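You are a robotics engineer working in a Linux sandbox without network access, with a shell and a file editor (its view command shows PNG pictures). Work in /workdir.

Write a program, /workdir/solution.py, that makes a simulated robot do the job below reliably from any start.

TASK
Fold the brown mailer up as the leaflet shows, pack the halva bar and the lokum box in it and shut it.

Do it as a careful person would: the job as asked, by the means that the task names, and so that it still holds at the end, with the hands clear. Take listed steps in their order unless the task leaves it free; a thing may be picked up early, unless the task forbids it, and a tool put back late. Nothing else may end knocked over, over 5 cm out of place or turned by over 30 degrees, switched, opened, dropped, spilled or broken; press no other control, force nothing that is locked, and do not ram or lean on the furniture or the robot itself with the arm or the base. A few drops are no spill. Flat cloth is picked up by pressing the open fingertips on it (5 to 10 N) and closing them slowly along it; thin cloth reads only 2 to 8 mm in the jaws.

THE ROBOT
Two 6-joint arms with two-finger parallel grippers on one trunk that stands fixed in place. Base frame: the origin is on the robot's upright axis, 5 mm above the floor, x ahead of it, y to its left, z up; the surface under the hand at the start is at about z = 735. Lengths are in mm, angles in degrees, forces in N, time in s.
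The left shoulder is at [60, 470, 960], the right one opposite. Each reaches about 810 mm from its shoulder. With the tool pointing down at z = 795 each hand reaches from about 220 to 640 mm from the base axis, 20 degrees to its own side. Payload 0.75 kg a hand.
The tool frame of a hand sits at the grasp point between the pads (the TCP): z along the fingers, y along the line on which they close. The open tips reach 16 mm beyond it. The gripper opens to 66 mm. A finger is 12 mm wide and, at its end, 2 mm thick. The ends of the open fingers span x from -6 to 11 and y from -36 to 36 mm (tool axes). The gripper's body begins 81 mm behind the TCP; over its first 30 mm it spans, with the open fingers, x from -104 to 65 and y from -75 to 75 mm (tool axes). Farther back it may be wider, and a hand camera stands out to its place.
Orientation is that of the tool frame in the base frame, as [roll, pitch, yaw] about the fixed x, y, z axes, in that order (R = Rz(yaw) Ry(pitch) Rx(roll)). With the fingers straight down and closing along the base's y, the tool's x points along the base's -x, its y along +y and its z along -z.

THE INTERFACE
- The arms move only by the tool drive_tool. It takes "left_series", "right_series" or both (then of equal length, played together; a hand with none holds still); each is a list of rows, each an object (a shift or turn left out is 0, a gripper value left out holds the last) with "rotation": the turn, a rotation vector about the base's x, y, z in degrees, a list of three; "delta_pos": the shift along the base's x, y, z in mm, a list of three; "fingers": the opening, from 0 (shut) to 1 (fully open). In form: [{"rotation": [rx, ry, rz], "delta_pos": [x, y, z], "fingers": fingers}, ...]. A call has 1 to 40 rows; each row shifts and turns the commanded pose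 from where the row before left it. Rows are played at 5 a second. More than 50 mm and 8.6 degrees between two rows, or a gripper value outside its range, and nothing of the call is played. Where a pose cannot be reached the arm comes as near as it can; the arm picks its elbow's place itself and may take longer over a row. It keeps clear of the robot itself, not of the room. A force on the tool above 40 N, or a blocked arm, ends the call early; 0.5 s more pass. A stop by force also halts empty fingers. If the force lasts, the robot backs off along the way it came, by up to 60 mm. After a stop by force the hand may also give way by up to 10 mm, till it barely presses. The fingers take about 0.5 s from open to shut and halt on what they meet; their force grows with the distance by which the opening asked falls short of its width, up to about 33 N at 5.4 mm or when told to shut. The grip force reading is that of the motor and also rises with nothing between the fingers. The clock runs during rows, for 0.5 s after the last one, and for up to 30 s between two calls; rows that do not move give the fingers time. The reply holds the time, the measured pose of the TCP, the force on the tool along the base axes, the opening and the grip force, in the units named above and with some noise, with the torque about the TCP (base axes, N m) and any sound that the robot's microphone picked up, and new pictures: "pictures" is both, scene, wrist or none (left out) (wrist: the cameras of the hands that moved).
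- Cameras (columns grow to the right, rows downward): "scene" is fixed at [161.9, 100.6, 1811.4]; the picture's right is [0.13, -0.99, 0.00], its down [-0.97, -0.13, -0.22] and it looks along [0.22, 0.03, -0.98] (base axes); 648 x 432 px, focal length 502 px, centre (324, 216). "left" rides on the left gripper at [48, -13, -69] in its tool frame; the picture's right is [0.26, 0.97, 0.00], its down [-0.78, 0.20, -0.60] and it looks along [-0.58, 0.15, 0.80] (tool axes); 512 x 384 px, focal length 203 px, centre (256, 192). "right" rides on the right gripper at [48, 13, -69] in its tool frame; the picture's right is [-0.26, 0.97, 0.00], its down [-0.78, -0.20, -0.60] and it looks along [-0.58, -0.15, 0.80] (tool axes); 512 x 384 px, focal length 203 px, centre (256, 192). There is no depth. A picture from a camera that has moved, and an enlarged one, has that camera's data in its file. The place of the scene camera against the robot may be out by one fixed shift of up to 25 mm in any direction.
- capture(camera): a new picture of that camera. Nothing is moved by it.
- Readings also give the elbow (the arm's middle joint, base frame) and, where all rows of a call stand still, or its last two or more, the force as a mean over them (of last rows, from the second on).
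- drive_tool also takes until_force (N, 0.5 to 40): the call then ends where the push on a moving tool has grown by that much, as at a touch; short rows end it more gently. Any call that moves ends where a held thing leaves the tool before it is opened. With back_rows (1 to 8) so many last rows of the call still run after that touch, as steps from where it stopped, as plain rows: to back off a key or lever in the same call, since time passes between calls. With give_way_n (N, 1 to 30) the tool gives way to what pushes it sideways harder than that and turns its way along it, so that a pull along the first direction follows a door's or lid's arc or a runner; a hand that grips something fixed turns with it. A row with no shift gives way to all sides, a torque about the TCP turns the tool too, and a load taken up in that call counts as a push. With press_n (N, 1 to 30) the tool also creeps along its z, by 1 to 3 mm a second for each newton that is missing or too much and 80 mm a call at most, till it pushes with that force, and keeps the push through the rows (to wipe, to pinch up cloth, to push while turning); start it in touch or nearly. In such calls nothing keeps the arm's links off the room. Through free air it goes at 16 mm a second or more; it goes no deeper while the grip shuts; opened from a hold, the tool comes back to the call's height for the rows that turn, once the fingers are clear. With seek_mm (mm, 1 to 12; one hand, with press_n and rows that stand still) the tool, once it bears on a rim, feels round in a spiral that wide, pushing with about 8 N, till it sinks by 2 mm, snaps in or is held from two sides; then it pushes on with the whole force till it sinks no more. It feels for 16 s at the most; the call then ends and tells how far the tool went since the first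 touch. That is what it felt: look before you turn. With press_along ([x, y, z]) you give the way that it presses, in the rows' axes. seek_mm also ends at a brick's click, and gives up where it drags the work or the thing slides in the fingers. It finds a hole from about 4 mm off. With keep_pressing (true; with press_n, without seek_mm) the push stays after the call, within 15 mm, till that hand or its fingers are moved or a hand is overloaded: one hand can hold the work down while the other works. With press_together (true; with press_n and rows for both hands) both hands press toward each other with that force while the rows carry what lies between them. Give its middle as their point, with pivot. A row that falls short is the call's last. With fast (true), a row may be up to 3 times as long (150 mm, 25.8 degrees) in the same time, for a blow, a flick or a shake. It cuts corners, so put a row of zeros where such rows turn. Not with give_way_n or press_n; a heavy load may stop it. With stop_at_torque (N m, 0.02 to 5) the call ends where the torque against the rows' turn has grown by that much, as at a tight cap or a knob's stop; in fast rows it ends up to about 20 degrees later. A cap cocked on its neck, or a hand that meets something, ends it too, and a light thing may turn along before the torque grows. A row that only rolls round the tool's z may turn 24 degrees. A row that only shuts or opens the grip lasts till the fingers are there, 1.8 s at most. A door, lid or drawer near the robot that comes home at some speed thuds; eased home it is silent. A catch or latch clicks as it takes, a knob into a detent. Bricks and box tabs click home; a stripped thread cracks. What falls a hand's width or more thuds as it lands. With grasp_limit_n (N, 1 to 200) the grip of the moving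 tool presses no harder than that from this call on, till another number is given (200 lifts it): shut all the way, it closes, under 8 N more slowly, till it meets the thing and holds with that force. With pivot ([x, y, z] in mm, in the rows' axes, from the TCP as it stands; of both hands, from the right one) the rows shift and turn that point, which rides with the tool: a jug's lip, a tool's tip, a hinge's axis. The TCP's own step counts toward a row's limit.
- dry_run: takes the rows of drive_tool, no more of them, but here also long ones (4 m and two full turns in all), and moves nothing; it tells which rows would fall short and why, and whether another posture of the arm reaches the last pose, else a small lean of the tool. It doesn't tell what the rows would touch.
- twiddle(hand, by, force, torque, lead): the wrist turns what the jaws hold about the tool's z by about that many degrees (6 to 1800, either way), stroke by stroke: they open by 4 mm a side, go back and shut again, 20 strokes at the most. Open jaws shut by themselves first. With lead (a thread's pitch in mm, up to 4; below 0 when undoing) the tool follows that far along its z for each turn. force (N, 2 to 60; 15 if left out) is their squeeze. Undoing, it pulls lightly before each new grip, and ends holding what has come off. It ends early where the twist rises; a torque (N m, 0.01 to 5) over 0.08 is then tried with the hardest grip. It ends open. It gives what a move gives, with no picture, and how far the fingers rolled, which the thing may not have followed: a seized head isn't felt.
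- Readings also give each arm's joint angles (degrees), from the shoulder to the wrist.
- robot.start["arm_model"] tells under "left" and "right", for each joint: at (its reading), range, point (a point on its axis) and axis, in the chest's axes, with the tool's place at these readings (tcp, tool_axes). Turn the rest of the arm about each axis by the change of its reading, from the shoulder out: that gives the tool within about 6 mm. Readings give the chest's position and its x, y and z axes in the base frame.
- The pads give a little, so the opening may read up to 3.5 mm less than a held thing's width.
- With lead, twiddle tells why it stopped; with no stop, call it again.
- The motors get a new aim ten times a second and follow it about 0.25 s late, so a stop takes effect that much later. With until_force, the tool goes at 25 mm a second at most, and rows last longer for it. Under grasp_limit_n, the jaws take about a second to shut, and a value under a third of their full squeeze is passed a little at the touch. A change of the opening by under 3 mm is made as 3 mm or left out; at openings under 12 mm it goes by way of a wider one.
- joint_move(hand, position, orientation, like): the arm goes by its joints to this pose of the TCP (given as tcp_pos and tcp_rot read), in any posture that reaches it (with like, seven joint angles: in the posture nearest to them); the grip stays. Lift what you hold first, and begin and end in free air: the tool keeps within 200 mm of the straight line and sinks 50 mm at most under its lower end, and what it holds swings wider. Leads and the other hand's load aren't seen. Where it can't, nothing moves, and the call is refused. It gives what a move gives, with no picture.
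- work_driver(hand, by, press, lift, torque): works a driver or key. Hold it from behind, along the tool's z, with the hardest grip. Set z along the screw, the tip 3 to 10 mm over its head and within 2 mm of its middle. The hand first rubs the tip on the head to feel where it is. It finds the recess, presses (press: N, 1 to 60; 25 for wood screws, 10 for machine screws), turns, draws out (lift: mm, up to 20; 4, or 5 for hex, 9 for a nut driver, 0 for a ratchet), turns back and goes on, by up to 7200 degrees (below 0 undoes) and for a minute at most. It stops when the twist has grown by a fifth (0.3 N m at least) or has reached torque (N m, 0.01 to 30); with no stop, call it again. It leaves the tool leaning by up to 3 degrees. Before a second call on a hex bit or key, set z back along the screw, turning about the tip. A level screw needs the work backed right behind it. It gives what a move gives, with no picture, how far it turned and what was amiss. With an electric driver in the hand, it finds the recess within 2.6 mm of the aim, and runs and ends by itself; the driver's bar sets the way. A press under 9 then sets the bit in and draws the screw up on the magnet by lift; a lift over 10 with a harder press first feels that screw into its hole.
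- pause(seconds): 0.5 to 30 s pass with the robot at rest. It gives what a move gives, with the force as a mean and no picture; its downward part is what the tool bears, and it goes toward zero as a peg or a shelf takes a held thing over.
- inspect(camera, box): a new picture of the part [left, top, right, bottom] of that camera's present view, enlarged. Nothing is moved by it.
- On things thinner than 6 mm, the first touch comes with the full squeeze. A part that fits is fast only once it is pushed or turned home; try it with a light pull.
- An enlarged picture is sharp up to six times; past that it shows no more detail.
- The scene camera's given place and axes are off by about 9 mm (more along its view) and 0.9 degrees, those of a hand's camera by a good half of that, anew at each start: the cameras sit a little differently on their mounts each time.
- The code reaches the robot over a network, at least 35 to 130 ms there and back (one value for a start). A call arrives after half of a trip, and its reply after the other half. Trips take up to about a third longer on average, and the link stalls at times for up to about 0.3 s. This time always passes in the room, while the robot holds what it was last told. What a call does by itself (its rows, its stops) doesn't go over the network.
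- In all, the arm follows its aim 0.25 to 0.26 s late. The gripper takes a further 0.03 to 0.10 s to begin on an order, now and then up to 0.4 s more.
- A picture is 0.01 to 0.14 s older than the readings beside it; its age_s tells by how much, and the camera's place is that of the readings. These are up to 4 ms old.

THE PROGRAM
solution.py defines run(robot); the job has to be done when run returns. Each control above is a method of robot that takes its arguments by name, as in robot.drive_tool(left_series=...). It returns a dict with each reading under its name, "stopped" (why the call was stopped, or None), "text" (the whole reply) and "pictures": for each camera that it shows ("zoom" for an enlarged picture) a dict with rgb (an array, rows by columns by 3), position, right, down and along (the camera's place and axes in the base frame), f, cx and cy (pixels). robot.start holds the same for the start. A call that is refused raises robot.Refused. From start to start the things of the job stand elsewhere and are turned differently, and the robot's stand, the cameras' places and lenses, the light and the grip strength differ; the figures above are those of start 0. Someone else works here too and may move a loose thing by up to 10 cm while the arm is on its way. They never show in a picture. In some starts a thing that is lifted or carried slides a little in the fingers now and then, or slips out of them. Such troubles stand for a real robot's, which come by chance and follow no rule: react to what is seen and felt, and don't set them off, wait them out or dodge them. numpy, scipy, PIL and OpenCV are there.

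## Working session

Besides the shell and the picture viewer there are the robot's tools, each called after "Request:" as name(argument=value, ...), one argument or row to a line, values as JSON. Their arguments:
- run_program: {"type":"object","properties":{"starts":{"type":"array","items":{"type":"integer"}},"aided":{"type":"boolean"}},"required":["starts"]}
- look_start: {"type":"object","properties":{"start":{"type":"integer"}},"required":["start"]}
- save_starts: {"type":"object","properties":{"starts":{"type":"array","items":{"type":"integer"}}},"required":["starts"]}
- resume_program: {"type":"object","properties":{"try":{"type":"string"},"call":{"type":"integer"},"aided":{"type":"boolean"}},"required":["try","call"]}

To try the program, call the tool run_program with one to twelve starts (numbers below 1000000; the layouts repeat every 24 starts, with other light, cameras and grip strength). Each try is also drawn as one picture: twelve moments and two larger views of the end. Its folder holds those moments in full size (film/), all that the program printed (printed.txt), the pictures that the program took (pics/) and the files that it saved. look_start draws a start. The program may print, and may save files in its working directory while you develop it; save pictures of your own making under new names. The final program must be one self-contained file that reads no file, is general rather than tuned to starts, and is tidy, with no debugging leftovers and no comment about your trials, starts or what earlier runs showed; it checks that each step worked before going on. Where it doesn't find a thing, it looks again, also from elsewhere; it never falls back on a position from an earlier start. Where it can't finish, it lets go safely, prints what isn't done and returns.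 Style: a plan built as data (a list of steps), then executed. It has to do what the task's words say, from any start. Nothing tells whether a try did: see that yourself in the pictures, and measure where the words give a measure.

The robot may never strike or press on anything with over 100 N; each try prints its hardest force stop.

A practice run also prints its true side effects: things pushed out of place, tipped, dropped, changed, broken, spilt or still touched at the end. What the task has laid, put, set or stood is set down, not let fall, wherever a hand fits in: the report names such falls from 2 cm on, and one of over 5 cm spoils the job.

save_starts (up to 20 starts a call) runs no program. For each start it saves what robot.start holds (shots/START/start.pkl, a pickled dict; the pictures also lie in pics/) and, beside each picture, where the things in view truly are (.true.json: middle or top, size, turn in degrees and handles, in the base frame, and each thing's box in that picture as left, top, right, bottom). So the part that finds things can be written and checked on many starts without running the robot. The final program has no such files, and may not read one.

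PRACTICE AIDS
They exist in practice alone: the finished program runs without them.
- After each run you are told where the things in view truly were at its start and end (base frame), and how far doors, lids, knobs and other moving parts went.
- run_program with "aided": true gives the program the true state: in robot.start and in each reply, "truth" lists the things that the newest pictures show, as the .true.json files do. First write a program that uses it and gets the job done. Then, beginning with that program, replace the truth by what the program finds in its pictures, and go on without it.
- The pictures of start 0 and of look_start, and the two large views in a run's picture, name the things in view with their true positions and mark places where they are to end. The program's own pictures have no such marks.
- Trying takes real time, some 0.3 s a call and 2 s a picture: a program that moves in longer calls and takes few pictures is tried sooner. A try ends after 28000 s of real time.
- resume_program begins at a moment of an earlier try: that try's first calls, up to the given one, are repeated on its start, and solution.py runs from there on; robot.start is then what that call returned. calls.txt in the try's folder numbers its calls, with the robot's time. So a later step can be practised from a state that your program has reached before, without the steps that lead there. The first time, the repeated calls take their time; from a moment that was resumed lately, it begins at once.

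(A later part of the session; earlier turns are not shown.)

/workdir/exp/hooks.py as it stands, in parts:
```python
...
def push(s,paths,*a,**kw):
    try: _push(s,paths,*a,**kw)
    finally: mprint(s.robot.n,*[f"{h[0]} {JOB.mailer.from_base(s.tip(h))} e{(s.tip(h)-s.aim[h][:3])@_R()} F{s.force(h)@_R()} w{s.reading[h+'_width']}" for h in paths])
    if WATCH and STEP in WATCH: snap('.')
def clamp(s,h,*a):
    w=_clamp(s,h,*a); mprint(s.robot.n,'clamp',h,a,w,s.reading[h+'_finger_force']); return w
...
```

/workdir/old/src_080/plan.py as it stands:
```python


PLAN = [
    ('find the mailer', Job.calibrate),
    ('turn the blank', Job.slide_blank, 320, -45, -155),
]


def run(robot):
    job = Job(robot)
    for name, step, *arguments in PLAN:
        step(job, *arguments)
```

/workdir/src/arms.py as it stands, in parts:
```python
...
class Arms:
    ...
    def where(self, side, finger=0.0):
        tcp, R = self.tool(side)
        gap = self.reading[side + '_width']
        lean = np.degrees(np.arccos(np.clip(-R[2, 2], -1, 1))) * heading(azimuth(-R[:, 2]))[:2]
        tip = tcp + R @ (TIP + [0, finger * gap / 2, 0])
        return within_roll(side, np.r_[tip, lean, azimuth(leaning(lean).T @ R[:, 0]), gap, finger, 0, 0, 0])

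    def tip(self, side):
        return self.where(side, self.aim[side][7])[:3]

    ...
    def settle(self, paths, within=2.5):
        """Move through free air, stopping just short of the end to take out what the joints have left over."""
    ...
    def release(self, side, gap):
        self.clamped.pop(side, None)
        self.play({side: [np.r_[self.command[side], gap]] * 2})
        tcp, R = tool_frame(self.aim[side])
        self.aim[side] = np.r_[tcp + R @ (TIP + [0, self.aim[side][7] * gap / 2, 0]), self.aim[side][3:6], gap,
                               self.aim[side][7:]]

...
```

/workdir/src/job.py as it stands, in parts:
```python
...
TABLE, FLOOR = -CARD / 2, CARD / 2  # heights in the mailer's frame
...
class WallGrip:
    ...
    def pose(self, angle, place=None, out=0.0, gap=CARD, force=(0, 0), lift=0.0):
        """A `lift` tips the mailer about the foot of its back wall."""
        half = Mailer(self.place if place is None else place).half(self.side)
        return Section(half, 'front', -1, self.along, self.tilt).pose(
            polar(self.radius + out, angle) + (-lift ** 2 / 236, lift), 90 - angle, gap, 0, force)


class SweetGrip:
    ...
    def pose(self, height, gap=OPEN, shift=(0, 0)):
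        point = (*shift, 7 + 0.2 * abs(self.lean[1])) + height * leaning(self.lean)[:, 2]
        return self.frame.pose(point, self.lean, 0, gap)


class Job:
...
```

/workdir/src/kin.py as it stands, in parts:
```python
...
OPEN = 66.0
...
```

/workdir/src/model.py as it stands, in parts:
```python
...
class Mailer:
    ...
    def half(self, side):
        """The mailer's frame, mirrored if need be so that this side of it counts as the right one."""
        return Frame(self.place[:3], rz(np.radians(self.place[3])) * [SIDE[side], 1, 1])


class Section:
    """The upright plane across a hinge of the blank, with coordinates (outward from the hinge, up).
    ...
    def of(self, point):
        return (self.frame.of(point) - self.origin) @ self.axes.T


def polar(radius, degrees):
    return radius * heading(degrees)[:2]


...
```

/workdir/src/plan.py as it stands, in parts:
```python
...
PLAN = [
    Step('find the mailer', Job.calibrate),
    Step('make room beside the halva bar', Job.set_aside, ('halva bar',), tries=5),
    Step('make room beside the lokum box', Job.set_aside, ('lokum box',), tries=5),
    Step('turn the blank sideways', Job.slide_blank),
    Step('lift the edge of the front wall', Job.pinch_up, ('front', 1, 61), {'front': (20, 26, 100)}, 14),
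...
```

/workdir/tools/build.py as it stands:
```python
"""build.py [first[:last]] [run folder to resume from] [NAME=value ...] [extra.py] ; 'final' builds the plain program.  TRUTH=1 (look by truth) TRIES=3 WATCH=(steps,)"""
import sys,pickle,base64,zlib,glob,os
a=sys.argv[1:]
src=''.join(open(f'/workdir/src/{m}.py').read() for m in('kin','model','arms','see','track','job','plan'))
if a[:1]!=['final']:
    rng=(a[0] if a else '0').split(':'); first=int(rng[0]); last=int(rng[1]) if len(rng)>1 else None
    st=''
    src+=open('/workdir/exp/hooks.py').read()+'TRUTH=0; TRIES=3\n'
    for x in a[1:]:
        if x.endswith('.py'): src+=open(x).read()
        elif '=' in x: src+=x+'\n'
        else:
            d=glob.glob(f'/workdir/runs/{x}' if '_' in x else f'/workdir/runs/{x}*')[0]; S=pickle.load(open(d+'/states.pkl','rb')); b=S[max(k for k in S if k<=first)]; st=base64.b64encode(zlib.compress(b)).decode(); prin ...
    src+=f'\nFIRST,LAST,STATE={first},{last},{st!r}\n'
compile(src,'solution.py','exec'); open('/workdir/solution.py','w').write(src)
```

```bash
cd /workdir && cat > exp/x_94.py <<'E'
def pinch_up(self, name, camera, length):
    arms, side, angle = self.arms, self.lid_hand, max(self.mailer[name], 0)
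    section = Section(self.mailer.half(side), name, camera, 35)
    edge = polar(length, angle)[0]
    gap = min(OPEN, edge + 7)
    arms.settle({side: [section.pose((edge + 4, z), 2.6, gap, 1) for z in (90, TABLE + 5)]})
    arms.push({side: [section.pose((edge + 4, TABLE), 2.6, gap, 1),
                      section.pose((edge + 3, TABLE), 2.6, gap, 1, (0, -12))]})
    gap = arms.clamp(side, 26, edge - D1)
    foot = section.of(arms.tip(side))
    arms.aim[side] = section.pose(foot, 2.6, gap, 1, (0, -12))
    gap=edge-D1
    arms.push({side: [section.pose(foot, lean, gap, 1, (0, -press)) for lean,press in ((5,10),(8,10),(8,10))]})
    arms.push({side: [section.pose(foot, lean, gap, 1, (0, -press)) for lean,press in ((4,10),(2.6,12),(2.6,22))]})
    gap = arms.clamp(side, 26, arms.reading[side+'_width'] - D2)
    pivot = section.of(arms.where(side, -arms.aim[side][7])[:3])

    def leant(lean, gap=gap, press=22, up=0):
        return section.pose(pivot + (0, up + polar(4, -lean)[1]), lean, gap, -1, (0, -press))

    arms.aim[side] = leant(2.6)
    with contextlib.suppress(Trouble):
        arms.push({side: [*map(leant, (1, -1, -6, -20)), leant(angle - 55, press=15)]})
        arms.push({side: leant(angle - 35, press=10)})
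    arms.release(side, OPEN)
    arms.push({side: [leant(angle - 30, OPEN, 0), leant(angle - 20, OPEN, 0, 12), leant(0, OPEN, 0, 90)]})
Job.pinch_up=pinch_up
PLAN[4]=PLAN[4]._replace(tries=2)
E
python3 tools/build.py 4:5 091_start100 exp/x_94.py D1=6.5 D2=5
```

```text
resume 091_start100 call 110
```

Request:
resume_program(
  try="091_start100",
  call=110,
  aided=true,
)

```text
start 100: the program ran to its end; ended at 248 s after 28 calls; force stops 0; side effects: none; picture: runs/094_start100/film.png
truly, at the start (base frame, mm): brown mailer middle [285.0, 64.0, 751.0], turned -66.0 degrees; halva bar middle [450.0, 333.0, 758.0], turned -173.0 degrees; brown mailer inside top [289.0, 66.0, 752.0], turned -66.0 degrees; lokum box middle [468.0, -207.0, 759.0], turned 153.0 degrees; brown mailer right front ear middle [253.0, -82.0, 751.0], turned to -0.0 degrees (shut 90.0, open 0.0); brown mailer right outer wall middle [337.0, -54.0, 751.0], turned to -0.0 degrees (shut 90.0, open 0.0); brown mailer right wall top middle [350.0, -85.0, 751.0], turned to 0.0 degrees (shut 90.0, open 0.0); brown mailer right inner wall middle [364.0, -115.0, 751.0], turned to 0.0 degrees (shut 90.0, open 0.0); brown mailer front wall middle [203.0, 29.0, 751.0], turned to 0.0 degrees (shut 90.0, open 0.0); brown mailer left back ear middle [318.0, 211.0, 751.0], turned to 0.0 degrees (shut 90.0, open 0.0); brown mailer left lid wing middle [405.0, 236.0, 751.0], turned to 0.0 degrees (shut 90.0, open 0.0); brown mailer right back ear middle [414.0, -11.0, 751.0], turned to 0.0 degrees (shut 90.0, open 0.0); brown mailer left outer wall middle [234.0, 183.0, 751.0], turned to -0.0 degrees (shut 90.0, open 0.0); brown mailer left wall top middle [220.0, 214.0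, 751.0], turned to 0.0 degrees (shut 90.0, open 0.0); brown mailer left inner wall middle [207.0, 244.0, 751.0], turned to 0.0 degrees (shut 90.0, open 0.0); brown mailer back wall middle [367.0, 100.0, 751.0], turned to -0.0 degrees (shut 90.0, open 0.0)
truly, at the end (base frame, mm): brown mailer middle [340.0, 61.0, 751.0], turned -18.0 degrees; halva bar middle [478.0, 400.0, 758.0], turned 179.0 degrees; brown mailer inside top [341.0, 65.0, 752.0], turned -18.0 degrees; lokum box middle [462.0, -324.0, 759.0], turned 179.0 degrees; brown mailer front wall middle [311.0, -24.0, 754.0], turned to 6.5 degrees (shut 90.0, open 0.0); brown mailer tuck flap middle [422.0, 309.0, 751.0], turned to 0.0 degrees (shut 90.0, open 0.0); brown mailer right front ear middle [427.0, -61.0, 754.0], turned to 0.0 degrees (shut 90.0, open 0.0); brown mailer left lid wing middle [292.0, 265.0, 751.0], turned to 0.0 degrees (shut 90.0, open 0.0); brown mailer lid middle [396.0, 229.0, 751.0], turned to 0.0 degrees (shut 90.0, open 0.0); brown mailer left front ear middle [197.0, 16.0, 754.0], turned to -0.5 degrees (shut 90.0, open 0.0); brown mailer right outer wall middle [462.0, 20.0, 751.0], turned to 0.1 degrees (shut 90.0, open 0.0); brown mailer right wall top middle [494.0, 9.0, 751.0], turned to 0.0 degrees (shut 90.0, open 0.0); brown mailer left back ear middle [253.0, 183.0, 751.0], turned to 0.0 degrees (shut 90.0, open 0.0); brown mailer right inner wall middle [526.0, -1.0, 751.0], turned to 0.0 degrees (shut 90.0, open 0.0); brown mailer back wall middle [368.0, 146.0, 751.0], turned to -0.0 degrees (shut 90.0, open 0.0); brown mailer right lid wing middle [500.0, 195.0, 751.0], turned to 0.0 degrees (shut 90.0, open 0.0)
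truly, parts that move: brown mailer right front ear turns from 90 (shut) to 0 (open) degrees: -0 at the start, -0 to -0 on the way, 0 at the end; brown mailer right outer wall turns from 90 (shut) to 0 (open) degrees: -0 at the start, -0 to 0.1 on the way, 0.1 at the end; brown mailer right wall top turns from 90 (shut) to 0 (open) degrees: 0 at the start, 0 to 0 on the way, 0 at the end; brown mailer right inner wall turns from 90 (shut) to 0 (open) degrees: 0 at the start, 0 to 0 on the way, 0 at the end; brown mailer front wall turns from 90 (shut) to 0 (open) degrees: 0 at the start, 0 to 6.5 on the way, 6.5 at the end; brown mailer left back ear turns from 90 (shut) to 0 (open) degrees: 0 at the start, 0 to 0 on the way, 0 at the end; brown mailer left lid wing turns from 90 (shut) to 0 (open) degrees: 0 at the start, 0 to 0 on the way, 0 at the end; brown mailer right back ear turns from 90 (shut) to 0 (open) degrees: 0 at the start, 0 to 0 on the way, 0 at the end
FAILED 4 lift the edge of the front wall
```

```bash
cd /workdir && grep -v "^[0-9]*$\|track time" runs/094*/moves.txt | cut -c1-130
```

```text
== 4 lift the edge of the front wall (call 111, 192.9 s)
112 l [ -37.  -126.6   20.2] e[-2.  -2.6  2.7] F[ 0.1 -0.3  3.2] w65.9
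113 l [ -33.3 -121.5    3.3] e[ 1.7  2.5 -0.2] F[ 0.3 -1.5  3. ] w65.9
114 l [ -32.7 -125.1    4.6] e[ 2.3 -1.1  1.1] F[-9.5  9.8  2.4] w65.9
115 l [ -37.3 -121.6   -0.2] e[-2.3  2.4 -3.7] F[-0.9  0.2  0.1] w65.9
116 l [ -37.5 -121.6   -2.1] e[-2.5  1.4 -0.6] F[ 4.6 -5.2 24.9] w65.6
117 clamp left (26, np.float64(54.5)) 58.3 12.5
118 l [-37.  -61.9   1.7] e[-2.   0.1 -0.7] F[ 2.2 -2.6 17.7] w52.1
119 l [-37.  -62.2   1. ] e[-2.  -0.2 -1. ] F[-3.9  4.5  8.4] w53.5
121 l [-36.2 -63.7  90.6] e[-1.2 -1.7 -0.2] F[-6.9  9.4 -0.4] w65.9
122 l [-112.8  305.5  180. ] e[ 2.1  3.7 -3.5] F[-5.1 -3.1 -0.9] w65.9
125  T  [341  63 751 -19]  front=4
       halva bar [478 400 758 179   0]
       lokum box [ 462 -324  759  179    0]
126 l [ -38.7 -127.    22.3] e[-3.7 -3.2  4.8] F[ 1.4 -1.6  3.5] w65.9
127 l [ -30.9 -122.4    4.6] e[4.1 1.3 1.1] F[-8.6  8.2  2.9] w65.9
128 l [ -35.7 -123.7    2. ] e[-0.7  0.1 -1.5] F[ 1.5 -1.2  1.1] w65.9
129 l [ -36.3 -123.2   -1.9] e[-1.3 -0.5 -0.4] F[ 1.5 -1.1 25. ] w65.9
130 clamp left (26, np.float64(54.22927984078788)) 58.6 12.9
131 l [-36.6 -64.2   2.4] e[-1.6 -1.9  0.2] F[ 2.  -2.1 19.4] w51.8
132 l [-36.5 -63.9   1.4] e[-1.5 -1.6 -0.3] F[-7.3  6.5 13.7] w53.2
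134 l [-37.1 -64.3  89.4] e[-2.1 -2.  -1.3] F[-9.2 11.   0.4] w65.9
135 l [-114.1  307.8  180. ] e[ 1.5  5.3 -3.5] F[-5.5 -4.2 -1.3] w65.9
138  T  [340  61 751 -18]  front=6
FAILED 4 lift the edge of the front wall
end 138 247.8
```

```bash
cd /workdir && wc -l src/* && cat exp/x_94.py && cat tools/build.py
```

```text
  222 src/arms.py
  683 src/job.py
  104 src/kin.py
  118 src/model.py
   71 src/plan.py
  343 src/see.py
  157 src/track.py
 1698 total
def pinch_up(self, name, camera, length):
    arms, side, angle = self.arms, self.lid_hand, max(self.mailer[name], 0)
    section = Section(self.mailer.half(side), name, camera, 35)
    edge = polar(length, angle)[0]
    gap = min(OPEN, edge + 7)
    arms.settle({side: [section.pose((edge + 4, z), 2.6, gap, 1) for z in (90, TABLE + 5)]})
    arms.push({side: [section.pose((edge + 4, TABLE), 2.6, gap, 1),
                      section.pose((edge + 3, TABLE), 2.6, gap, 1, (0, -12))]})
    gap = arms.clamp(side, 26, edge - D1)
    foot = section.of(arms.tip(side))
    arms.aim[side] = section.pose(foot, 2.6, gap, 1, (0, -12))
    gap=edge-D1
    arms.push({side: [section.pose(foot, lean, gap, 1, (0, -press)) for lean,press in ((5,10),(8,10),(8,10))]})
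    arms.push({side: [section.pose(foot, lean, gap, 1, (0, -press)) for lean,press in ((4,10),(2.6,12),(2.6,22))]})
    gap = arms.clamp(side, 26, arms.reading[side+'_width'] - D2)
    pivot = section.of(arms.where(side, -arms.aim[side][7])[:3])

    def leant(lean, gap=gap, press=22, up=0):
        return section.pose(pivot + (0, up + polar(4, -lean)[1]), lean, gap, -1, (0, -press))

    arms.aim[side] = leant(2.6)
    with contextlib.suppress(Trouble):
        arms.push({side: [*map(leant, (1, -1, -6, -20)), leant(angle - 55, press=15)]})
        arms.push({side: leant(angle - 35, press=10)})
    arms.release(side, OPEN)
    arms.push({side: [leant(angle - 30, OPEN, 0), leant(angle - 20, OPEN, 0, 12), leant(0, OPEN, 0, 90)]})
Job.pinch_up=pinch_up
PLAN[4]=PLAN[4]._replace(tries=2)
"""build.py [first[:last]] [run folder to resume from] [NAME=value ...] [extra.py] ; 'final' builds the plain program.  TRUTH=1 (look by truth) TRIES=3 WATCH=(steps,)"""
import sys,pickle,base64,zlib,glob,os
a=sys.argv[1:]
src=''.join(open(f'/workdir/src/{m}.py').read() for m in('kin','model','arms','see','track','job','plan'))
if a[:1]!=['final']:
    rng=(a[0] if a else '0').split(':'); first=int(rng[0]); last=int(rng[1]) if len(rng)>1 else None
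    st=''
    src+=open('/workdir/exp/hooks.py').read()+'TRUTH=0; TRIES=3\n'
    for x in a[1:]:
        if x.endswith('.py'): src+=open(x).read()
        elif '=' in x: src+=x+'\n'
        else:
            d=glob.glob(f'/workdir/runs/{x}' if '_' in x else f'/workdir/runs/{x}*')[0]; S=pickle.load(open(d+'/states.pkl','rb')); b=S[max(k for k in S if k<=first)]; st=base64.b64encode(zlib.compress(b)).decode(); print('resume',os.path.basename(d),'call',pickle.loads(b)['n'])
    src+=f'\nFIRST,LAST,STATE={first},{last},{st!r}\n'
compile(src,'solution.py','exec'); open('/workdir/solution.py','w').write(src)
```

```bash
cd /workdir && cat src/job.py
```

```text
# ---------------------------------------------------------------- the job

ROUGH_TABLE = 737.0
TABLE, FLOOR = -CARD / 2, CARD / 2  # heights in the mailer's frame
SETTING_TIME = 9.0  # a fold that is held this long springs back least

# Where the mailer is worked on: x, y and azimuth, written for a lid that points toward the right hand.
LIFTING, FOLDING, RAISING, FACING = (350, -60, -162), (345, 165, -172), (345, -30, -172), (352, 0, -90)


def sliding_paths(stages):
    """Fingertip paths on two small panels that take the blank through as many of these stages as can be."""
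    spots = [(s * x, y, FLOOR) for s in (-1, 1) for x, y in ((120, -88), (135, 0), (195, 0), (120, 88), (112, 190))]
    tracks = [np.array([stage.to_base(spot) for stage in stages]) for spot in spots]

    def poses(side, track):
        ways = np.gradient(track, axis=0)
        ways /= np.linalg.norm(ways, axis=1, keepdims=True) + 0.2
        return [BASE.pose(point, polar(15, -100 * SIDE[side]), force=3.6 * way - 8 * UP)
                for point, way in zip(track, ways)]

    room = {side: [np.minimum([570 - stretch(side, pose) for pose in poses(side, track)], track[:, 0] - 255)
                   for track in tracks] for side in SIDE}
    choices = []
    for i, left in enumerate(tracks):
        for j, right in enumerate(tracks):
            margin = np.minimum.accumulate(np.min([room['left'][i], room['right'][j], (left - right)[:, 1] - 170], 0))
            count = int((margin > 0).sum())
            choices.append((count, margin[count - 1], i, j))
    count, _, i, j = max(choices)
    if count < 2:
        raise Trouble('the blank is out of reach')
    return {'left': poses('left', tracks[i][:count]), 'right': poses('right', tracks[j][:count])}


class WallGrip:
    """A hand's hold on the faces of the front wall, and the place to which it has brought the mailer."""

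    def __init__(self, side, place, along, tilt, radius):
        self.side, self.place, self.along, self.tilt, self.radius = side, place, along, tilt, radius

    def pose(self, angle, place=None, out=0.0, gap=CARD, force=(0, 0), lift=0.0):
        """A `lift` tips the mailer about the foot of its back wall."""
        half = Mailer(self.place if place is None else place).half(self.side)
        return Section(half, 'front', -1, self.along, self.tilt).pose(
            polar(self.radius + out, angle) + (-lift ** 2 / 236, lift), 90 - angle, gap, 0, force)


class SweetGrip:
    """How the nearer hand takes a sweet across its width: upright if it can, else leaning toward its shoulder.

    The hand's camera is turned inward, which keeps the long bracket opposite it away from the mailer.
    """

    def __init__(self, sweet):
        self.sweet, self.side = sweet, 'left' if sweet.foot[1] > 0 else 'right'
        ahead, s = azimuth(sweet.foot - shoulder(self.side)), SIDE[self.side]
        self.frame = Frame(sweet.foot, rz(np.radians(ahead + s * max(wrap(s * (sweet.yaw - ahead), 94, 180), 16))))
        toward = azimuth(self.frame.of(shoulder(self.side)))
        for amount in range(41):
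            self.lean = np.clip(polar(amount, toward), (-25, -10), (25, 10))
            if stretch(self.side, self.pose(0)) < 568:
                break

    def pose(self, height, gap=OPEN, shift=(0, 0)):
        point = (*shift, 7 + 0.2 * abs(self.lean[1])) + height * leaning(self.lean)[:, 2]
        return self.frame.pose(point, self.lean, 0, gap)


class Job:
    def __init__(self, robot):
        self.arms = Arms(robot)
        self.eyes = Eyes(robot, self.arms)
        self.mailer = Mailer((340, 0, ROUGH_TABLE, -90))
        self.lid_hand = None
        self.grip = None
        self.sweets, self.packer, self.carried = {}, {}, None

    @property
    def table(self):
        return self.mailer.place[2] + TABLE

    def station(self, x, y, yaw, side=None):
        s = SIDE[side or self.lid_hand]
        return np.array([x, s * y, self.mailer.place[2], s * (yaw + 90) - 90])

    def is_at(self, place, distance, angle):
        off = self.mailer.place - place
        return np.linalg.norm(off[:2]) < distance and abs(off[3]) < angle

    # ------------------------------------------------------------ looking

    def middle(self):
        corners = self.mailer.corners()
        return (corners.min(0) + corners.max(0)) / 2

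    def stand_back(self, *sides):
        """Bring free hands to where their cameras see the mailer from both sides."""
        y = np.clip(self.middle()[1], -130, 130)
        posts = {side: OWN[side].pose((335, SIDE[side] * y - 255, self.table + 185), (0, -35), -105, OPEN)
                 for side in sides or SIDE if side not in self.arms.clamped}
        self.arms.move({side: [post] * 2 for side, post in posts.items()
                        if np.abs(self.arms.aim[side] - within_roll(side, post)).max() > 20}, 45)

    def overview(self, middle, radius):
        """The scene camera's picture of a part of the table; a free hand that is in its way steps aside for it."""
        arms, sight = self.arms, self.eyes.scene.position - middle
        posts = {side: arms.aim[side] for side in SIDE if side not in arms.clamped
                 and np.linalg.norm(np.cross(wrist(arms.aim[side]) - middle, sight)) < 170 * np.linalg.norm(sight)}
        arms.move({side: OWN[side].pose((380, -570, self.table + 150), (0, -15), -105, OPEN) for side in posts}, 45)
        view = self.eyes.take('scene', middle, radius)
        arms.move({side: [post] * 2 for side, post in posts.items()}, 45)
        return view

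    def calibrate(self):
        """Look at the flat blank from several sides to learn where the hands and the cameras truly are."""
        arms, eyes = self.arms, self.eyes
        rest = {side: OWN[side].pose((330, -300, 900), (0, -10), 240, OPEN) for side in SIDE}
        arms.move(rest, 45)
        arms.measure_lag()
        views = [self.overview(np.array([360, 0, ROUGH_TABLE]), 300)]
        for side in SIDE:
            for point, lean, toward, camera in (((330, -150, 880), 0, 0, 250), ((290, -60, 840), 40, -80, 180),
                                                ((300, -20, 860), 0, 0, 160), ((360, -60, 860), 25, 170, 215),
                                                ((420, -120, 870), 0, 0, 330), ((380, -130, 840), 25, -45, 290)):
                arms.move({side: [OWN[side].pose(point, polar(lean, toward), camera, OPEN)] * 3}, 45)
                views.append(eyes.take(side))
            arms.move({side: rest[side]}, 45)
        self.mailer = eyes.calibrate(views, ROUGH_TABLE)
        self.lid_hand = 'right' if self.mailer.place[3] < -90 else 'left'

    def look(self, expected=()):
        """Find the mailer's place and folds anew; `expected` names hinges that should have moved, and to where.

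        It is looked at again, from where suits it then, if it has moved far or does not fit the pictures.
        """
        for _ in range(3):
            self.stand_back()
            before, middle = self.mailer.place, self.middle()
            radius = 60 + (np.abs(self.mailer.corners() - middle)[:, :2] / (1, 1.4)).max()
            views = [self.overview(middle, radius)]
            views += [self.eyes.take(side) for side in SIDE if self.grip or side not in self.arms.clamped]
            self.mailer, misfit = track(self.mailer, views, dict(expected))
            if misfit < 0.08 and self.is_at(before, 35, 15):
                return
        raise Trouble('the mailer is not seen clearly')

    # ------------------------------------------------------------ the sweets

    def survey(self, side):
        """Pictures of one hand's half of the table."""
        for x, y, camera in ((280, -400, 195), (450, -330, 195), (380, -470, 130), (380, -230, 260)):
            self.arms.move({side: [OWN[side].pose((x, y, self.table + 250), (0, 0), camera, OPEN)] * 2}, 45)
            yield self.eyes.take(side)

    def sightings(self, name):
        """Where a sweet may be: where it last was, then where it shows from above or to the hands' cameras."""
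        yield self.sweets.get(name)
        self.stand_back()
        yield find_sweet(self.eyes.take('scene'), name, self.table)[0]
        first = SweetGrip(self.sweets[name]).side if name in self.sweets else 'left'
        for side in (first, OTHER[first]):
            self.stand_back(OTHER[side])
            for view in self.survey(side):
                yield find_sweet(view, name, self.table)[0]

    def hover(self, name):
        """Bring a hand over a sweet, following it until the hand's camera finds it right below."""
        for sweet in self.sightings(name):
            for *shift, height in ((15, 0, 95), (15, 0, 95), (-10, 25, 130), (10, -25, 115)):
                if sweet is None or self.lies_in_box(sweet):
                    break
                grip = SweetGrip(sweet)
                self.stand_back(OTHER[grip.side])
                self.arms.move({grip.side: [grip.pose(z, OPEN, shift) for z in (150, height, height)]})
                sweet, whole = find_sweet(self.eyes.take(grip.side), name, self.table)
                if whole and np.linalg.norm(sweet.foot - grip.sweet.foot) < 25:
                    self.sweets[name] = sweet
                    return SweetGrip(sweet)
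        raise Trouble(f'the {name} is nowhere to be seen')

    def grip_sweet(self, side, sweet):
        """Close the jaws gently on a sweet; tells their gap."""
        width = self.arms.aim[side][6] = self.arms.clamp(side, 4)
        if abs(width - sweet.size[1]) > 6:
            raise Trouble(f'the jaws have not got the {sweet.name}')
        return width

    def pick_up(self, name):
        grip = self.hover(name)
        self.arms.settle({grip.side: [grip.pose(55), grip.pose(23)]})
        if not shows_sweet(self.eyes.take(grip.side), grip.sweet):
            raise Trouble(f'the {name} has been moved')
        self.arms.push({grip.side: grip.pose(0)})
        self.carried = grip
        return grip, self.grip_sweet(grip.side, grip.sweet)

    def folding_ground(self):
        """Outlines of the parts of the table that the blank and the hand at its flap will sweep."""
        lifting, folding, raising = (self.station(*place) for place in (LIFTING, FOLDING, RAISING))
        shapes = [Mailer(place, {'front': front}).corners()
                  for start, end, front in ((self.mailer.place, lifting, 0), (raising, folding, 75))
                  for place in np.linspace(start, end, 7)]
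        half = Mailer(raising).half(self.lid_hand)
        shapes.append(np.array([half.pose((x, y, 0))[:3] for x in (10, 60) for y in (280, 400)]))
        return [cv2.convexHull(shape[:, :2].astype(np.float32)) for shape in shapes]

    def set_aside(self, name):
        """Move a sweet that lies in the way of the folding to a bare part of the table."""
        arms, ground = self.arms, self.folding_ground()

        def is_clear(sweet, margin):
            return abs(SweetGrip(sweet).lean[0]) < 8 and all(
                cv2.pointPolygonTest(shape, point[:2].tolist(), True) < -margin
                for point in sweet.face() for shape in ground)

        grip = self.hover(name)
        side, start = grip.side, grip.sweet
        if not is_clear(start, 22):
            is_bare = bare_table(list(self.survey(side)), name)
            spots = [Sweet(name, (x, -SIDE[side] * y, self.table), yaw)
                     for x in range(290, 540, 15) for y in range(250, 580, 15) for yaw in (0, 45, 90, 135)]
            spots.sort(key=lambda spot: np.linalg.norm(spot.foot - start.foot))
            spot = next((spot for margin in (45, 25, 5) for spot in spots
                         if is_clear(spot, 32) and is_bare(spot.face(margin=margin))), None)
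            if spot is None:
                raise Trouble(f'there is no room to set the {name} aside')
            (grip, width), goal = self.pick_up(name), SweetGrip(spot)
            goal.lean = grip.lean * (1, 0)
            arms.push({side: [grip.pose(20, width), goal.pose(20, width)]})
            self.sweets[name] = spot
            arms.push({side: goal.pose(-0.5, width)}, 8)
            arms.release(side, OPEN)
            arms.push({side: goal.pose(60)})
            if not is_clear(self.hover(name).sweet, 15):
                raise Trouble(f'the {name} still lies in the way')
        self.stand_back()

    def lies_in_box(self, sweet):
        return self.mailer.is_box() and (np.abs(self.mailer.from_base(sweet.foot)[:2]) < (98, 59)).all()

    def lies_well(self, sweet):
        """Whether a sweet lies flat in the box and leaves room for the wings and the flap."""
        return not sweet.slope and (np.abs(self.mailer.from_base(sweet.face())[:, :2]) < (82, 51)).all()

    def over_box(self, side, point, gap=OPEN, lean=0.0, tilt=-3.0):
        """The hand leans outward by `lean`; a little `tilt` toward the front wall keeps it off the open lid."""
        return self.mailer.half(side).pose(point, (lean, tilt), 180, gap)

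    def find_in_box(self, name, side, level):
        """Look into the box for a sweet that lies on this level."""
        for x in (-15, 30, -50):
            self.arms.move({side: [self.over_box(side, (x, -30, 120))] * 2})
            sweet, whole = find_sweet(self.eyes.take(side), name, self.mailer.place[2] + FLOOR + level)
            if whole:
                break
        self.arms.move({side: self.over_box(side, (190, -35, 150), lean=15)})
        return sweet if sweet and self.lies_in_box(sweet) else None

    def bring_to_box(self, name):
        """Pick a sweet up and hold it over the middle of the box. Gives the hand, its gap and its lean."""
        grip, width = self.pick_up(name)
        side, lean, lifted = grip.side, -grip.lean[0], grip.pose(15, width)
        way = [self.over_box(side, point, width, lean, tilt) for *point, tilt in (
            (*self.mailer.half(side).of(lifted[:3]), -3), (190, -22, 22, -3), (175, -18, 88, -8), (85, -12, 88, -8),
            (20, -10, 86, -6), (0, -7, 70, -3))]
        self.packer[name] = side
        self.arms.push({side: [lifted, *way[:-1]]})
        self.arms.settle({side: way[-2:]})
        return side, width, lean

    def take_up_in_box(self, side, sweet, level):
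        """Grip a sweet that has slipped into the box and hold it over the middle. Gives the same as bring_to_box."""
        arms, gap = self.arms, sweet.size[1] + 12
        x, y = np.clip(self.mailer.half(side).of(sweet.foot)[:2], (-65, -22), (65, 18))
        tilt = np.interp(y, (-20, 15), (3, -13))
        arms.settle({side: [self.over_box(side, (x, -30, 110), gap),
                            *(self.over_box(side, (x, y, z), gap, 0, tilt) for z in (85, 55))]})
        arms.push({side: self.over_box(side, (x, y, FLOOR + level + 6), gap, 0, tilt)}, 15)
        width = self.grip_sweet(side, sweet)
        arms.push({side: [self.over_box(side, (x, y, level + 24), width, 0, tilt),
                          self.over_box(side, (0, -7, level + 24), width)]}, 15)
        return side, width, 0
< truncated lines 286-426 >
...de the box to a place between the fingertips of both hands."""
        def beside(side, place, out=0.0, up=0.0, push=0.0):
            return Mailer(place).half(side).pose((102 + out, 0, 32 + up), (58, 0), 0, OPEN, force=(-push, 0, 0))

        places = np.linspace(self.mailer.place, goal, 6)
        self.arms.settle({side: [beside(side, places[0], *at) for at in ((110, 130), (60, 40), (8, 0))]
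                          for side in SIDE}, 4)
        self.arms.push({side: [*(beside(side, place, push=4) for place in places), beside(side, goal, 15)]
                        for side in SIDE}, 12)
        self.arms.move({side: beside(side, goal, 110, 130) for side in SIDE})
        self.mailer.place = goal

    def face_robot(self):
        """Turn the mailer so that each hand has one side of it, unless it lies so."""
        goal = self.station(*FACING)
        for _ in range(4):
            if self.is_at(goal, 50, 6) and abs(self.mailer.place[0] - goal[0]) < 22:
                return
            if self.mailer.is_box():
                self.carry_box(goal)
            else:
                self.carry('left' if self.mailer.place[3] < -90 else 'right', goal)
                self.leave_front_wall(88)
            self.look()
        raise Trouble('the mailer does not stay in its place')

    # ------------------------------------------------------------ the ears and the side walls

    def fold_ears(self, side):
        """Sweep one side's ears far in with the fingertips, while the other hand pins the floor down."""
        self.face_robot()
        arms, mailer, holder, half = self.arms, self.mailer, OTHER[side], self.mailer.half(side)

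        def at_ear(wall, angle, effort=1.0, off=0.0):
            height = (59 + np.interp(angle, (0, 140), (24, 13))) * PANELS[wall][2][1]
            point, R = on_panel(f'right {wall} ear', (133, height, -7 - off),
                                {wall: np.interp(angle, (0, 50), (mailer[wall], 90)), f'right {wall} ear': angle})
            lean = polar(40, -0.13 * angle) if wall == 'back' else polar(35, 10)
            return half.pose(point, lean, -20, force=1.6 * effort * min(1, angle / 30) * R[:, 2])

        pin = half.pose((-38, -5, CARD), (-20, 0), 0, OPEN)
        arms.settle({holder: [half.beside(pin, (-90, -20, 135)), shifted(pin, 110 * UP), shifted(pin, 4 * UP)]})
        arms.push({holder: [pin, shifted(pin, force=-21 * UP)]})
        for wall in ('back', 'front'):
            start, end = at_ear(wall, 0, 0, 28), at_ear(wall, 68, 0)
            arms.settle({side: [half.beside(start, (45, 0, 90)), half.beside(start, (35, 0, 0)), start]}, 4)
            arms.push({side: [at_ear(wall, angle) for angle in np.linspace(0, 151, 7)]}, 15)
            arms.wait(SETTING_TIME)
            arms.push({side: [at_ear(wall, 126, 0.5), at_ear(wall, 101, 0), end, shifted(end, 80 * UP)]})
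        arms.push({holder: [pin, shifted(pin, 10 * UP), shifted(pin, 110 * UP), half.beside(pin, (-90, -20, 135))]})

    def raise_side_wall(self, side):
        """Tip the mailer up by its front wall, reach under a side panel, and sweep that upright."""
        self.face_robot()
        arms, holder = self.arms, OTHER[side]
        grip = self.take_front_wall(holder, 35, 20, 28)
        self.mailer.place = grip.place = self.station(355, 35, -90, side)

        def under(point, lean, along=-28, push=0):
            return Section(self.mailer.half(side), 'right outer', -1, along).pose(point, lean, force=(-push, 0))

        arms.push({holder: grip.pose(88, lift=52)}, 15)
        arms.settle({side: [under((160, 130), 42), under((146, 9), 42)]})
        arms.push({side: [under((114, 9), 42), under((105, 30), 45)]}, 15)
        arms.push({holder: [grip.pose(89), grip.pose(90, force=(0, -12))]})
        arms.push({side: [under((80, 60), 48, -8), under((45, 89), 48, -3, 1), under((-11, 103), 48, -3, 2)]}, 15)
        arms.push({side: [under((55, 100), 48, -3), under((105, 100), 48, -3), under((130, 160), 40, -3)],
                   holder: grip.pose(90)})
        self.leave_front_wall(90)

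    def at_side_wall(self, side, point, lean=0.0, gap=0.0, force=(0, 0)):
        """The inner fingertip of a hand whose jaws straddle its side wall."""
        return Section(self.mailer.half(side), 'right outer', 1, -3, -15).pose(point, lean, gap, -1, force)

    def straddle(self, side):
        self.arms.settle({side: [self.at_side_wall(side, (-22, z), 0, 38) for z in (130, 75, 14)]})

    def hold_side(self, side):
        """Hold the mailer by its closed side wall, or else by the back ear, which also pulls the back wall upright.

        Gives the hand's pose as a function of how much farther it is to pull.
        """
        arms, half, back = self.arms, self.mailer.half(side), self.mailer['back']
        ear = self.mailer[side + ' back ear']
        if self.mailer[side + ' outer'] > 75:
            self.straddle(side)
            arms.grip_card(side, 3)
            arms.aim[side] = self.at_side_wall(side, (-8, 14), 0, 9)
            arms.push({side: shifted(arms.aim[side], force=-10 * UP)})
            return lambda farther: arms.aim[side]

        def at_ear(angle, gap=CARD, press=0.0):
            y, z = (59, 0) + polar(21, angle) + polar(34, angle + 90)
            return half.pose((95 + polar(34, ear)[0], y, z), polar(angle - 65, -ear), 180 - ear, gap, force=-press * UP)

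        start = at_ear(back, 30)
        arms.settle({side: [half.beside(start, (0, -40, 130)), half.beside(start, (0, -15, 50)), start]})
        arms.grip_card(side)
        arms.push({side: [at_ear((back + 82) / 2, press=5), at_ear(82, press=11)]}, 12)
        return lambda farther: at_ear(82 + np.clip(farther, -4, 9), press=7)

    def close_side_wall(self, side):
        """Roll a side wall over the ears, squeeze it shut and drag its tabs down into their slots.

        Its top fits only with the back wall just short of upright: else it lands on the ear or on that wall's corner.
        """
        self.face_robot()
        arms, holder = self.arms, OTHER[side]
        pulled = self.hold_side(holder)
        self.look({'back': max(self.mailer['back'], 83)})
        at, back = functools.partial(self.at_side_wall, side), self.mailer['back']
        if self.mailer[side + ' top'] + self.mailer[side + ' inner'] < 40:
            arms.settle({side: [at((135, 150), 15), at((125, 50), 15)]})
            arms.push({side: [at((88, 66), 15), at((50, 90), 15, 15, (-1, 0))]}, 10)
            arms.push({side: [at((4, 100), 20, 35, (-1, 0)), at((-30, 93), 22, 58, (-2, -1))]}, 10)
        else:
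            arms.settle({side: [at((45, 140), 38, 62), at((14, 72), 38, 62)]})
            arms.push({side: at((-30, 78), 28, 58, (-1, -1))}, 10)
        for paths in ({holder: pulled(87.5 - back)},
                      {side: at((-46, 69), 18, 54, (-1, -2))},
                      {side: [at((-48, 45), 8, 52, (0, -2)), at((-42, 25), 3, 45, (0, -2))]},
                      {side: [at((-33, 16), 0, 36, (0, -2)), at((-26, 12), 0, 28, (0, -1))]}):
            arms.push(paths, 10)
        if arms.clamp(side, 33) < 12:
            arms.push({holder: pulled(84 - back)})
        self.seat_tabs(side)
        arms.push({holder: shifted(arms.aim[holder])})
        arms.release(holder, 30)
        arms.push({holder: self.mailer.half(holder).beside(arms.aim[holder], (0, -30, 115))})

    def seat_tabs(self, side):
        """With the wall squeezed shut, rock the jaws inward: that shears the inner wall down till its tabs click."""
        arms, at, clicks = self.arms, functools.partial(self.at_side_wall, side), self.arms.clicks
        for count, height in enumerate((17, 30, 17, 30)):
            if count:
                arms.clamp(side, 33)
            arms.push({side: at((-9, height), 0, 11, (0, 1))}, 6)
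            if arms.reading[side + '_width'] < 12:
                arms.push({side: [at((-9, height - 2), 0, 11, (0, -15)),
                                  at((-9, height - 3), -10, 22 - height / 6, (0, -20))]}, 2)
                arms.push({side: shifted(arms.aim[side], force=-12 * UP)})
            arms.release(side, 21)
            arms.push({side: at((-13, 50 - height), 0, 21)})
            if count and arms.clicks >= clicks + 2:
                break
        arms.push({side: [at((-24, 33), 0, 44), self.mailer.half(side).beside(at((-24, 33), 0, 44), (0, -30, 112))]})

    # ------------------------------------------------------------ the lid

    def fold_wing(self, side):
        """Sweep a wing far in with the fingertips, while the other hand holds the upright lid from above."""
        self.face_robot()
        arms, angles, holder = self.arms, self.mailer.angles, OTHER[side]
        half, other = self.mailer.half(side), self.mailer.half(holder)
        spot, lid = on_panel('lid', (15, 222, 0), angles)

        def at_lid(out, gap, press=0.0):
            return other.pose(spot + out * (lid[:, 1] + (0.36, 0, 0)), (20, 90 - azimuth(lid[1:, 1])), 180,
                              gap, force=-press * lid[:, 1])

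        def at_wing(angle, effort=1.0, off=0.0):
            point, R = on_panel('right wing', (127, 197, -np.interp(angle, (0, 90), (9, 6)) - off),
                                {**angles, 'right wing': angle})
            return half.pose(point, (28, np.interp(angle, (0, 90, 150), (0, -3, -14))), -90,
                             force=3 * effort * min(1, angle / 60) * R[:, 2])

        clear = other.beside(at_lid(100, 40), (110, -90, 0))
        arms.settle({holder: [clear, at_lid(90, 40), at_lid(0, 30)]})
        arms.grip_card(holder)
        arms.push({holder: at_lid(0, CARD, 12)})
        start, end = at_wing(0, 0, 16), at_wing(70, 0)
        arms.settle({side: [half.beside(at_wing(0, 0, -80), (110, 0, 90)), half.beside(start, (70, 0, 40)), start]}, 4)
        arms.push({side: [at_wing(angle) for angle in np.linspace(0, 150, 7)]}, 15)
        arms.wait(SETTING_TIME)
        arms.push({side: [at_wing(125, 0.5), at_wing(100, 0), end, half.beside(end, (70, 0, 60))]})
        arms.push({holder: at_lid(0, CARD)})
        arms.release(holder, 30)
        arms.push({holder: [at_lid(90, 30), clear]})

    def fold_flap(self, side):
        """Take the flap from the side with a level hand, and roll it and the lid forward."""
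        self.face_robot()
        arms, mailer, half = self.arms, self.mailer, self.mailer.half(side)
        now = mailer['lid'], mailer['flap']

        def at_flap(lid, flap, press=0.0, gap=CARD, x=66.0, lean=90.0):
            point, _ = on_panel('flap', (x, 267.5, 0), {**mailer.angles, 'lid': lid, 'flap': flap})
            slope = mailer['back'] - 90 + lid
            return half.pose(point, (lean, 0), 180 + slope + flap, gap,
                             force=press * np.array([0, polar(0.3, slope)[1], -1]))

        arms.settle({side: [at_flap(*now, 0, 40, 190, 50), at_flap(*now, 0, 40, 140), at_flap(*now, 0, 36, 96)]})
        arms.push({side: at_flap(*now, 0, 30)})
        arms.grip_card(side)
        arms.push({side: [at_flap(*np.maximum(now, angles), press) for *angles, press in (
            (*now, 4), (2, 20, 6), (4, 45, 6), (12, 60, 5), (25, 70, 4), (40, 85, 3), (56, 100, 3))]}, 12)
        arms.wait(SETTING_TIME)
        arms.push({side: [at_flap(48, 82, 1), at_flap(40, 62)]}, 12)
        arms.release(side, 20)
        arms.push({side: [at_flap(40, 62, 0, 20, 150), shifted(at_flap(40, 62, 0, 20, 200, 45), 40 * UP)]})

    def shut_lid(self, side):
        """With open jaws across the lid's front edge, bend the flap in behind the front wall and press the lid down.

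        The other hand's fingertips keep the box from sliding away.
        """
        self.face_robot()
        arms, mailer, stop, half = self.arms, self.mailer, OTHER[side], self.mailer.half(side)
        sag = 90 - mailer['back']

        def across(slope, flap, slack=6.0, tuck=0.0, press=0.0):
            angles = {**mailer.angles, 'lid': slope + sag, 'flap': flap}
            (on_flap, _), (R, t) = on_panel('flap', (0, 272.5, -2), angles), panel_frames(angles)['lid']
            _, y, z = (on_flap - t) @ R
            on_lid = R @ (0, y - np.sqrt(64 ** 2 - (z + 2 + slack) ** 2), -2 - slack) + t
            inward = (0, 59, 61) - on_flap
            return half.pose((on_lid + on_flap) / 2, (28, -1.04 * azimuth((on_lid - on_flap)[1:])), 0, 64,
                             force=tuck * inward / np.linalg.norm(inward) + press * R[:, 2])

        def on_lid(slope, lean, press=0.0):
            point, R = on_panel('lid', (0, 178.5, -2), {**mailer.angles, 'lid': slope + sag})
            return half.pose(point + (0, *polar(33, 180 - lean)), (28, lean), 0, OPEN, force=press * R[:, 2])

        def behind(y, z, x=0.0, push=0.0):
            return mailer.half(stop).pose((x, y, z), (55, 18), -90, force=(0, -push, 0))

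        slope, flap = mailer['lid'] - sag, mailer['flap']
        arms.settle({side: [shifted(across(slope, flap), z * UP) for z in (70, 10)],
                     stop: [behind(100, 130, 100), behind(85, 50), behind(70, 48)]})
        for stages in (((slope, flap, 6, 0), (min(slope + 12, 48), flap, 6, 0.5, 0.4), (48, 70, 6, 1.8, 0.5),
                        (52, 90, 5, 2.8, 0.6), (54, 109, 1, 3.4, 0.8)), ((60, 110, 0, 2.5, 2), (68, 110, 0, 2.2, 2.5))):
            arms.push({side: [across(*stage) for stage in stages],
                       stop: [behind(68, 48, push=max(0, stage[3] - 1) if stage[2] else 0) for stage in stages]}, 8)
        arms.push({side: [on_lid(72, -8, 3), on_lid(76, 2, 3.5)], stop: behind(74, 48)}, 12)
        arms.push({side: [on_lid(83, 8, 4), on_lid(90, 10, 5), on_lid(91, 10, 10)]}, 10)
        arms.wait(SETTING_TIME)
        arms.push({side: [on_lid(88, 10), shifted(on_lid(88, 10), 80 * UP)], stop: [behind(85, 50), behind(100, 130)]})

    # ------------------------------------------------------------ when something goes wrong

    def let_go(self):
        """Take the load off both hands, set down what they carry, and draw them back along their fingers."""
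        arms, self.grip = self.arms, None
        for side in SIDE:
            with contextlib.suppress(Trouble):
                pose = arms.where(side, arms.aim[side][7])
                arms.push({side: pose})
                if side in arms.clamped and 38 < pose[6] < 55 and self.carried and pose[2] > self.table + 15:
                    arms.move({side: [shifted(pose, (self.table + 95 - pose[2]) * UP),
                                      *(self.carried.pose(z, pose[6]) for z in (88, 0))]}, 20)
            with contextlib.suppress(Trouble):
                if side in arms.clamped:
                    arms.release(side, min(pose[6] + 20, OPEN))
        for side in SIDE:
            with contextlib.suppress(Trouble):
                pose = arms.where(side)
                if np.linalg.norm(self.mailer.corners() - pose[:3], axis=1).min() < 110 or pose[2] < self.table + 80:
                    arms.move({side: shifted(pose, -100 * tool_frame(pose)[1][:, 2])}, 20)
```

```bash
cd /workdir && cat src/plan.py
```

```text
# ---------------------------------------------------------------- the plan

class Step(NamedTuple):
    """`folds` gives, for the hinges that the step works on, the least, the usual and the greatest angle after it."""
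    name: str
    action: Callable
    arguments: tuple = ()
    folds: dict = {}
    tries: int = 3


def ears(side):
    return {'front': (65, 81, 100), 'back': (50, 65, 100),
            side + ' front ear': (72, 88, 110), side + ' back ear': (72, 85, 110)}


def side_wall(side):
    return {side + ' outer': (82, 90, 98), side + ' top': (60, 82, 105), side + ' inner': (75, 98, 120)}


PLAN = [
    Step('find the mailer', Job.calibrate),
    Step('make room beside the halva bar', Job.set_aside, ('halva bar',), tries=5),
    Step('make room beside the lokum box', Job.set_aside, ('lokum box',), tries=5),
    Step('turn the blank sideways', Job.slide_blank),
    Step('lift the edge of the front wall', Job.pinch_up, ('front', 1, 61), {'front': (20, 26, 100)}, 14),
    Step('lift the edge of the flap', Job.pinch_up, ('flap', -1, 55), {'flap': (20, 26, 60)}, 7),
    Step('fold up the front wall', Job.fold_front_wall, (), {'front': (70, 86, 100)}),
    Step('raise the back wall', Job.raise_back_wall, (), {'back': (40, 51, 100), 'flap': (-25, -3, 45)}),
    Step('fold up the back wall', Job.fold_back_wall, (), {'back': (62, 70, 100)}),
    Step('fold in the left ears', Job.fold_ears, ('left',), ears('left')),
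    Step('fold in the right ears', Job.fold_ears, ('right',), ears('right')),
    Step('fold up the right outer wall', Job.raise_side_wall, ('right',), {'right outer': (30, 42, 70)}),
    Step('fold up the left outer wall', Job.raise_side_wall, ('left',), {'left outer': (30, 42, 70)}),
    Step('lock the left inner wall', Job.close_side_wall, ('left',), side_wall('left')),
    Step('lock the right inner wall', Job.close_side_wall, ('right',), side_wall('right')),
    Step('pack the halva bar', Job.pack, ('halva bar', 0), tries=6),
    Step('pack the lokum box', Job.pack, ('lokum box', 18), tries=6),
    Step('fold in the right wing', Job.fold_wing, ('right',), {'right wing': (76, 92, 115)}),
    Step('fold in the left wing', Job.fold_wing, ('left',), {'left wing': (76, 92, 115)}),
    Step('fold the flap', Job.fold_flap, ('right',), {'lid': (15, 32, 55), 'flap': (45, 56, 90)}),
    Step('shut the lid', Job.shut_lid, ('left',), {'lid': (82, 91, 100), 'flap': (80, 88, 105)}),
]


def carry_out(job, step):
    """Try a step until the pictures show that it has worked."""
    expected = {name: usual for name, (_, usual, _) in step.folds.items()}
    for _ in range(step.tries):
        try:
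            step.action(job, *step.arguments)
            job.look(expected)
            if all(least <= job.mailer[name] <= most for name, (least, _, most) in step.folds.items()):
                return True
        except Trouble as trouble:
            print(f'{step.name}: {trouble}')
            job.let_go()
            with contextlib.suppress(Trouble):
                job.look(expected)
    return False


def run(robot):
    job = Job(robot)
    for number, step in enumerate(PLAN):
        if not carry_out(job, step):
            print('Not done:', '; '.join(step.name for step in PLAN[number:]))
            return
    print('The mailer is folded, packed and shut.')
```

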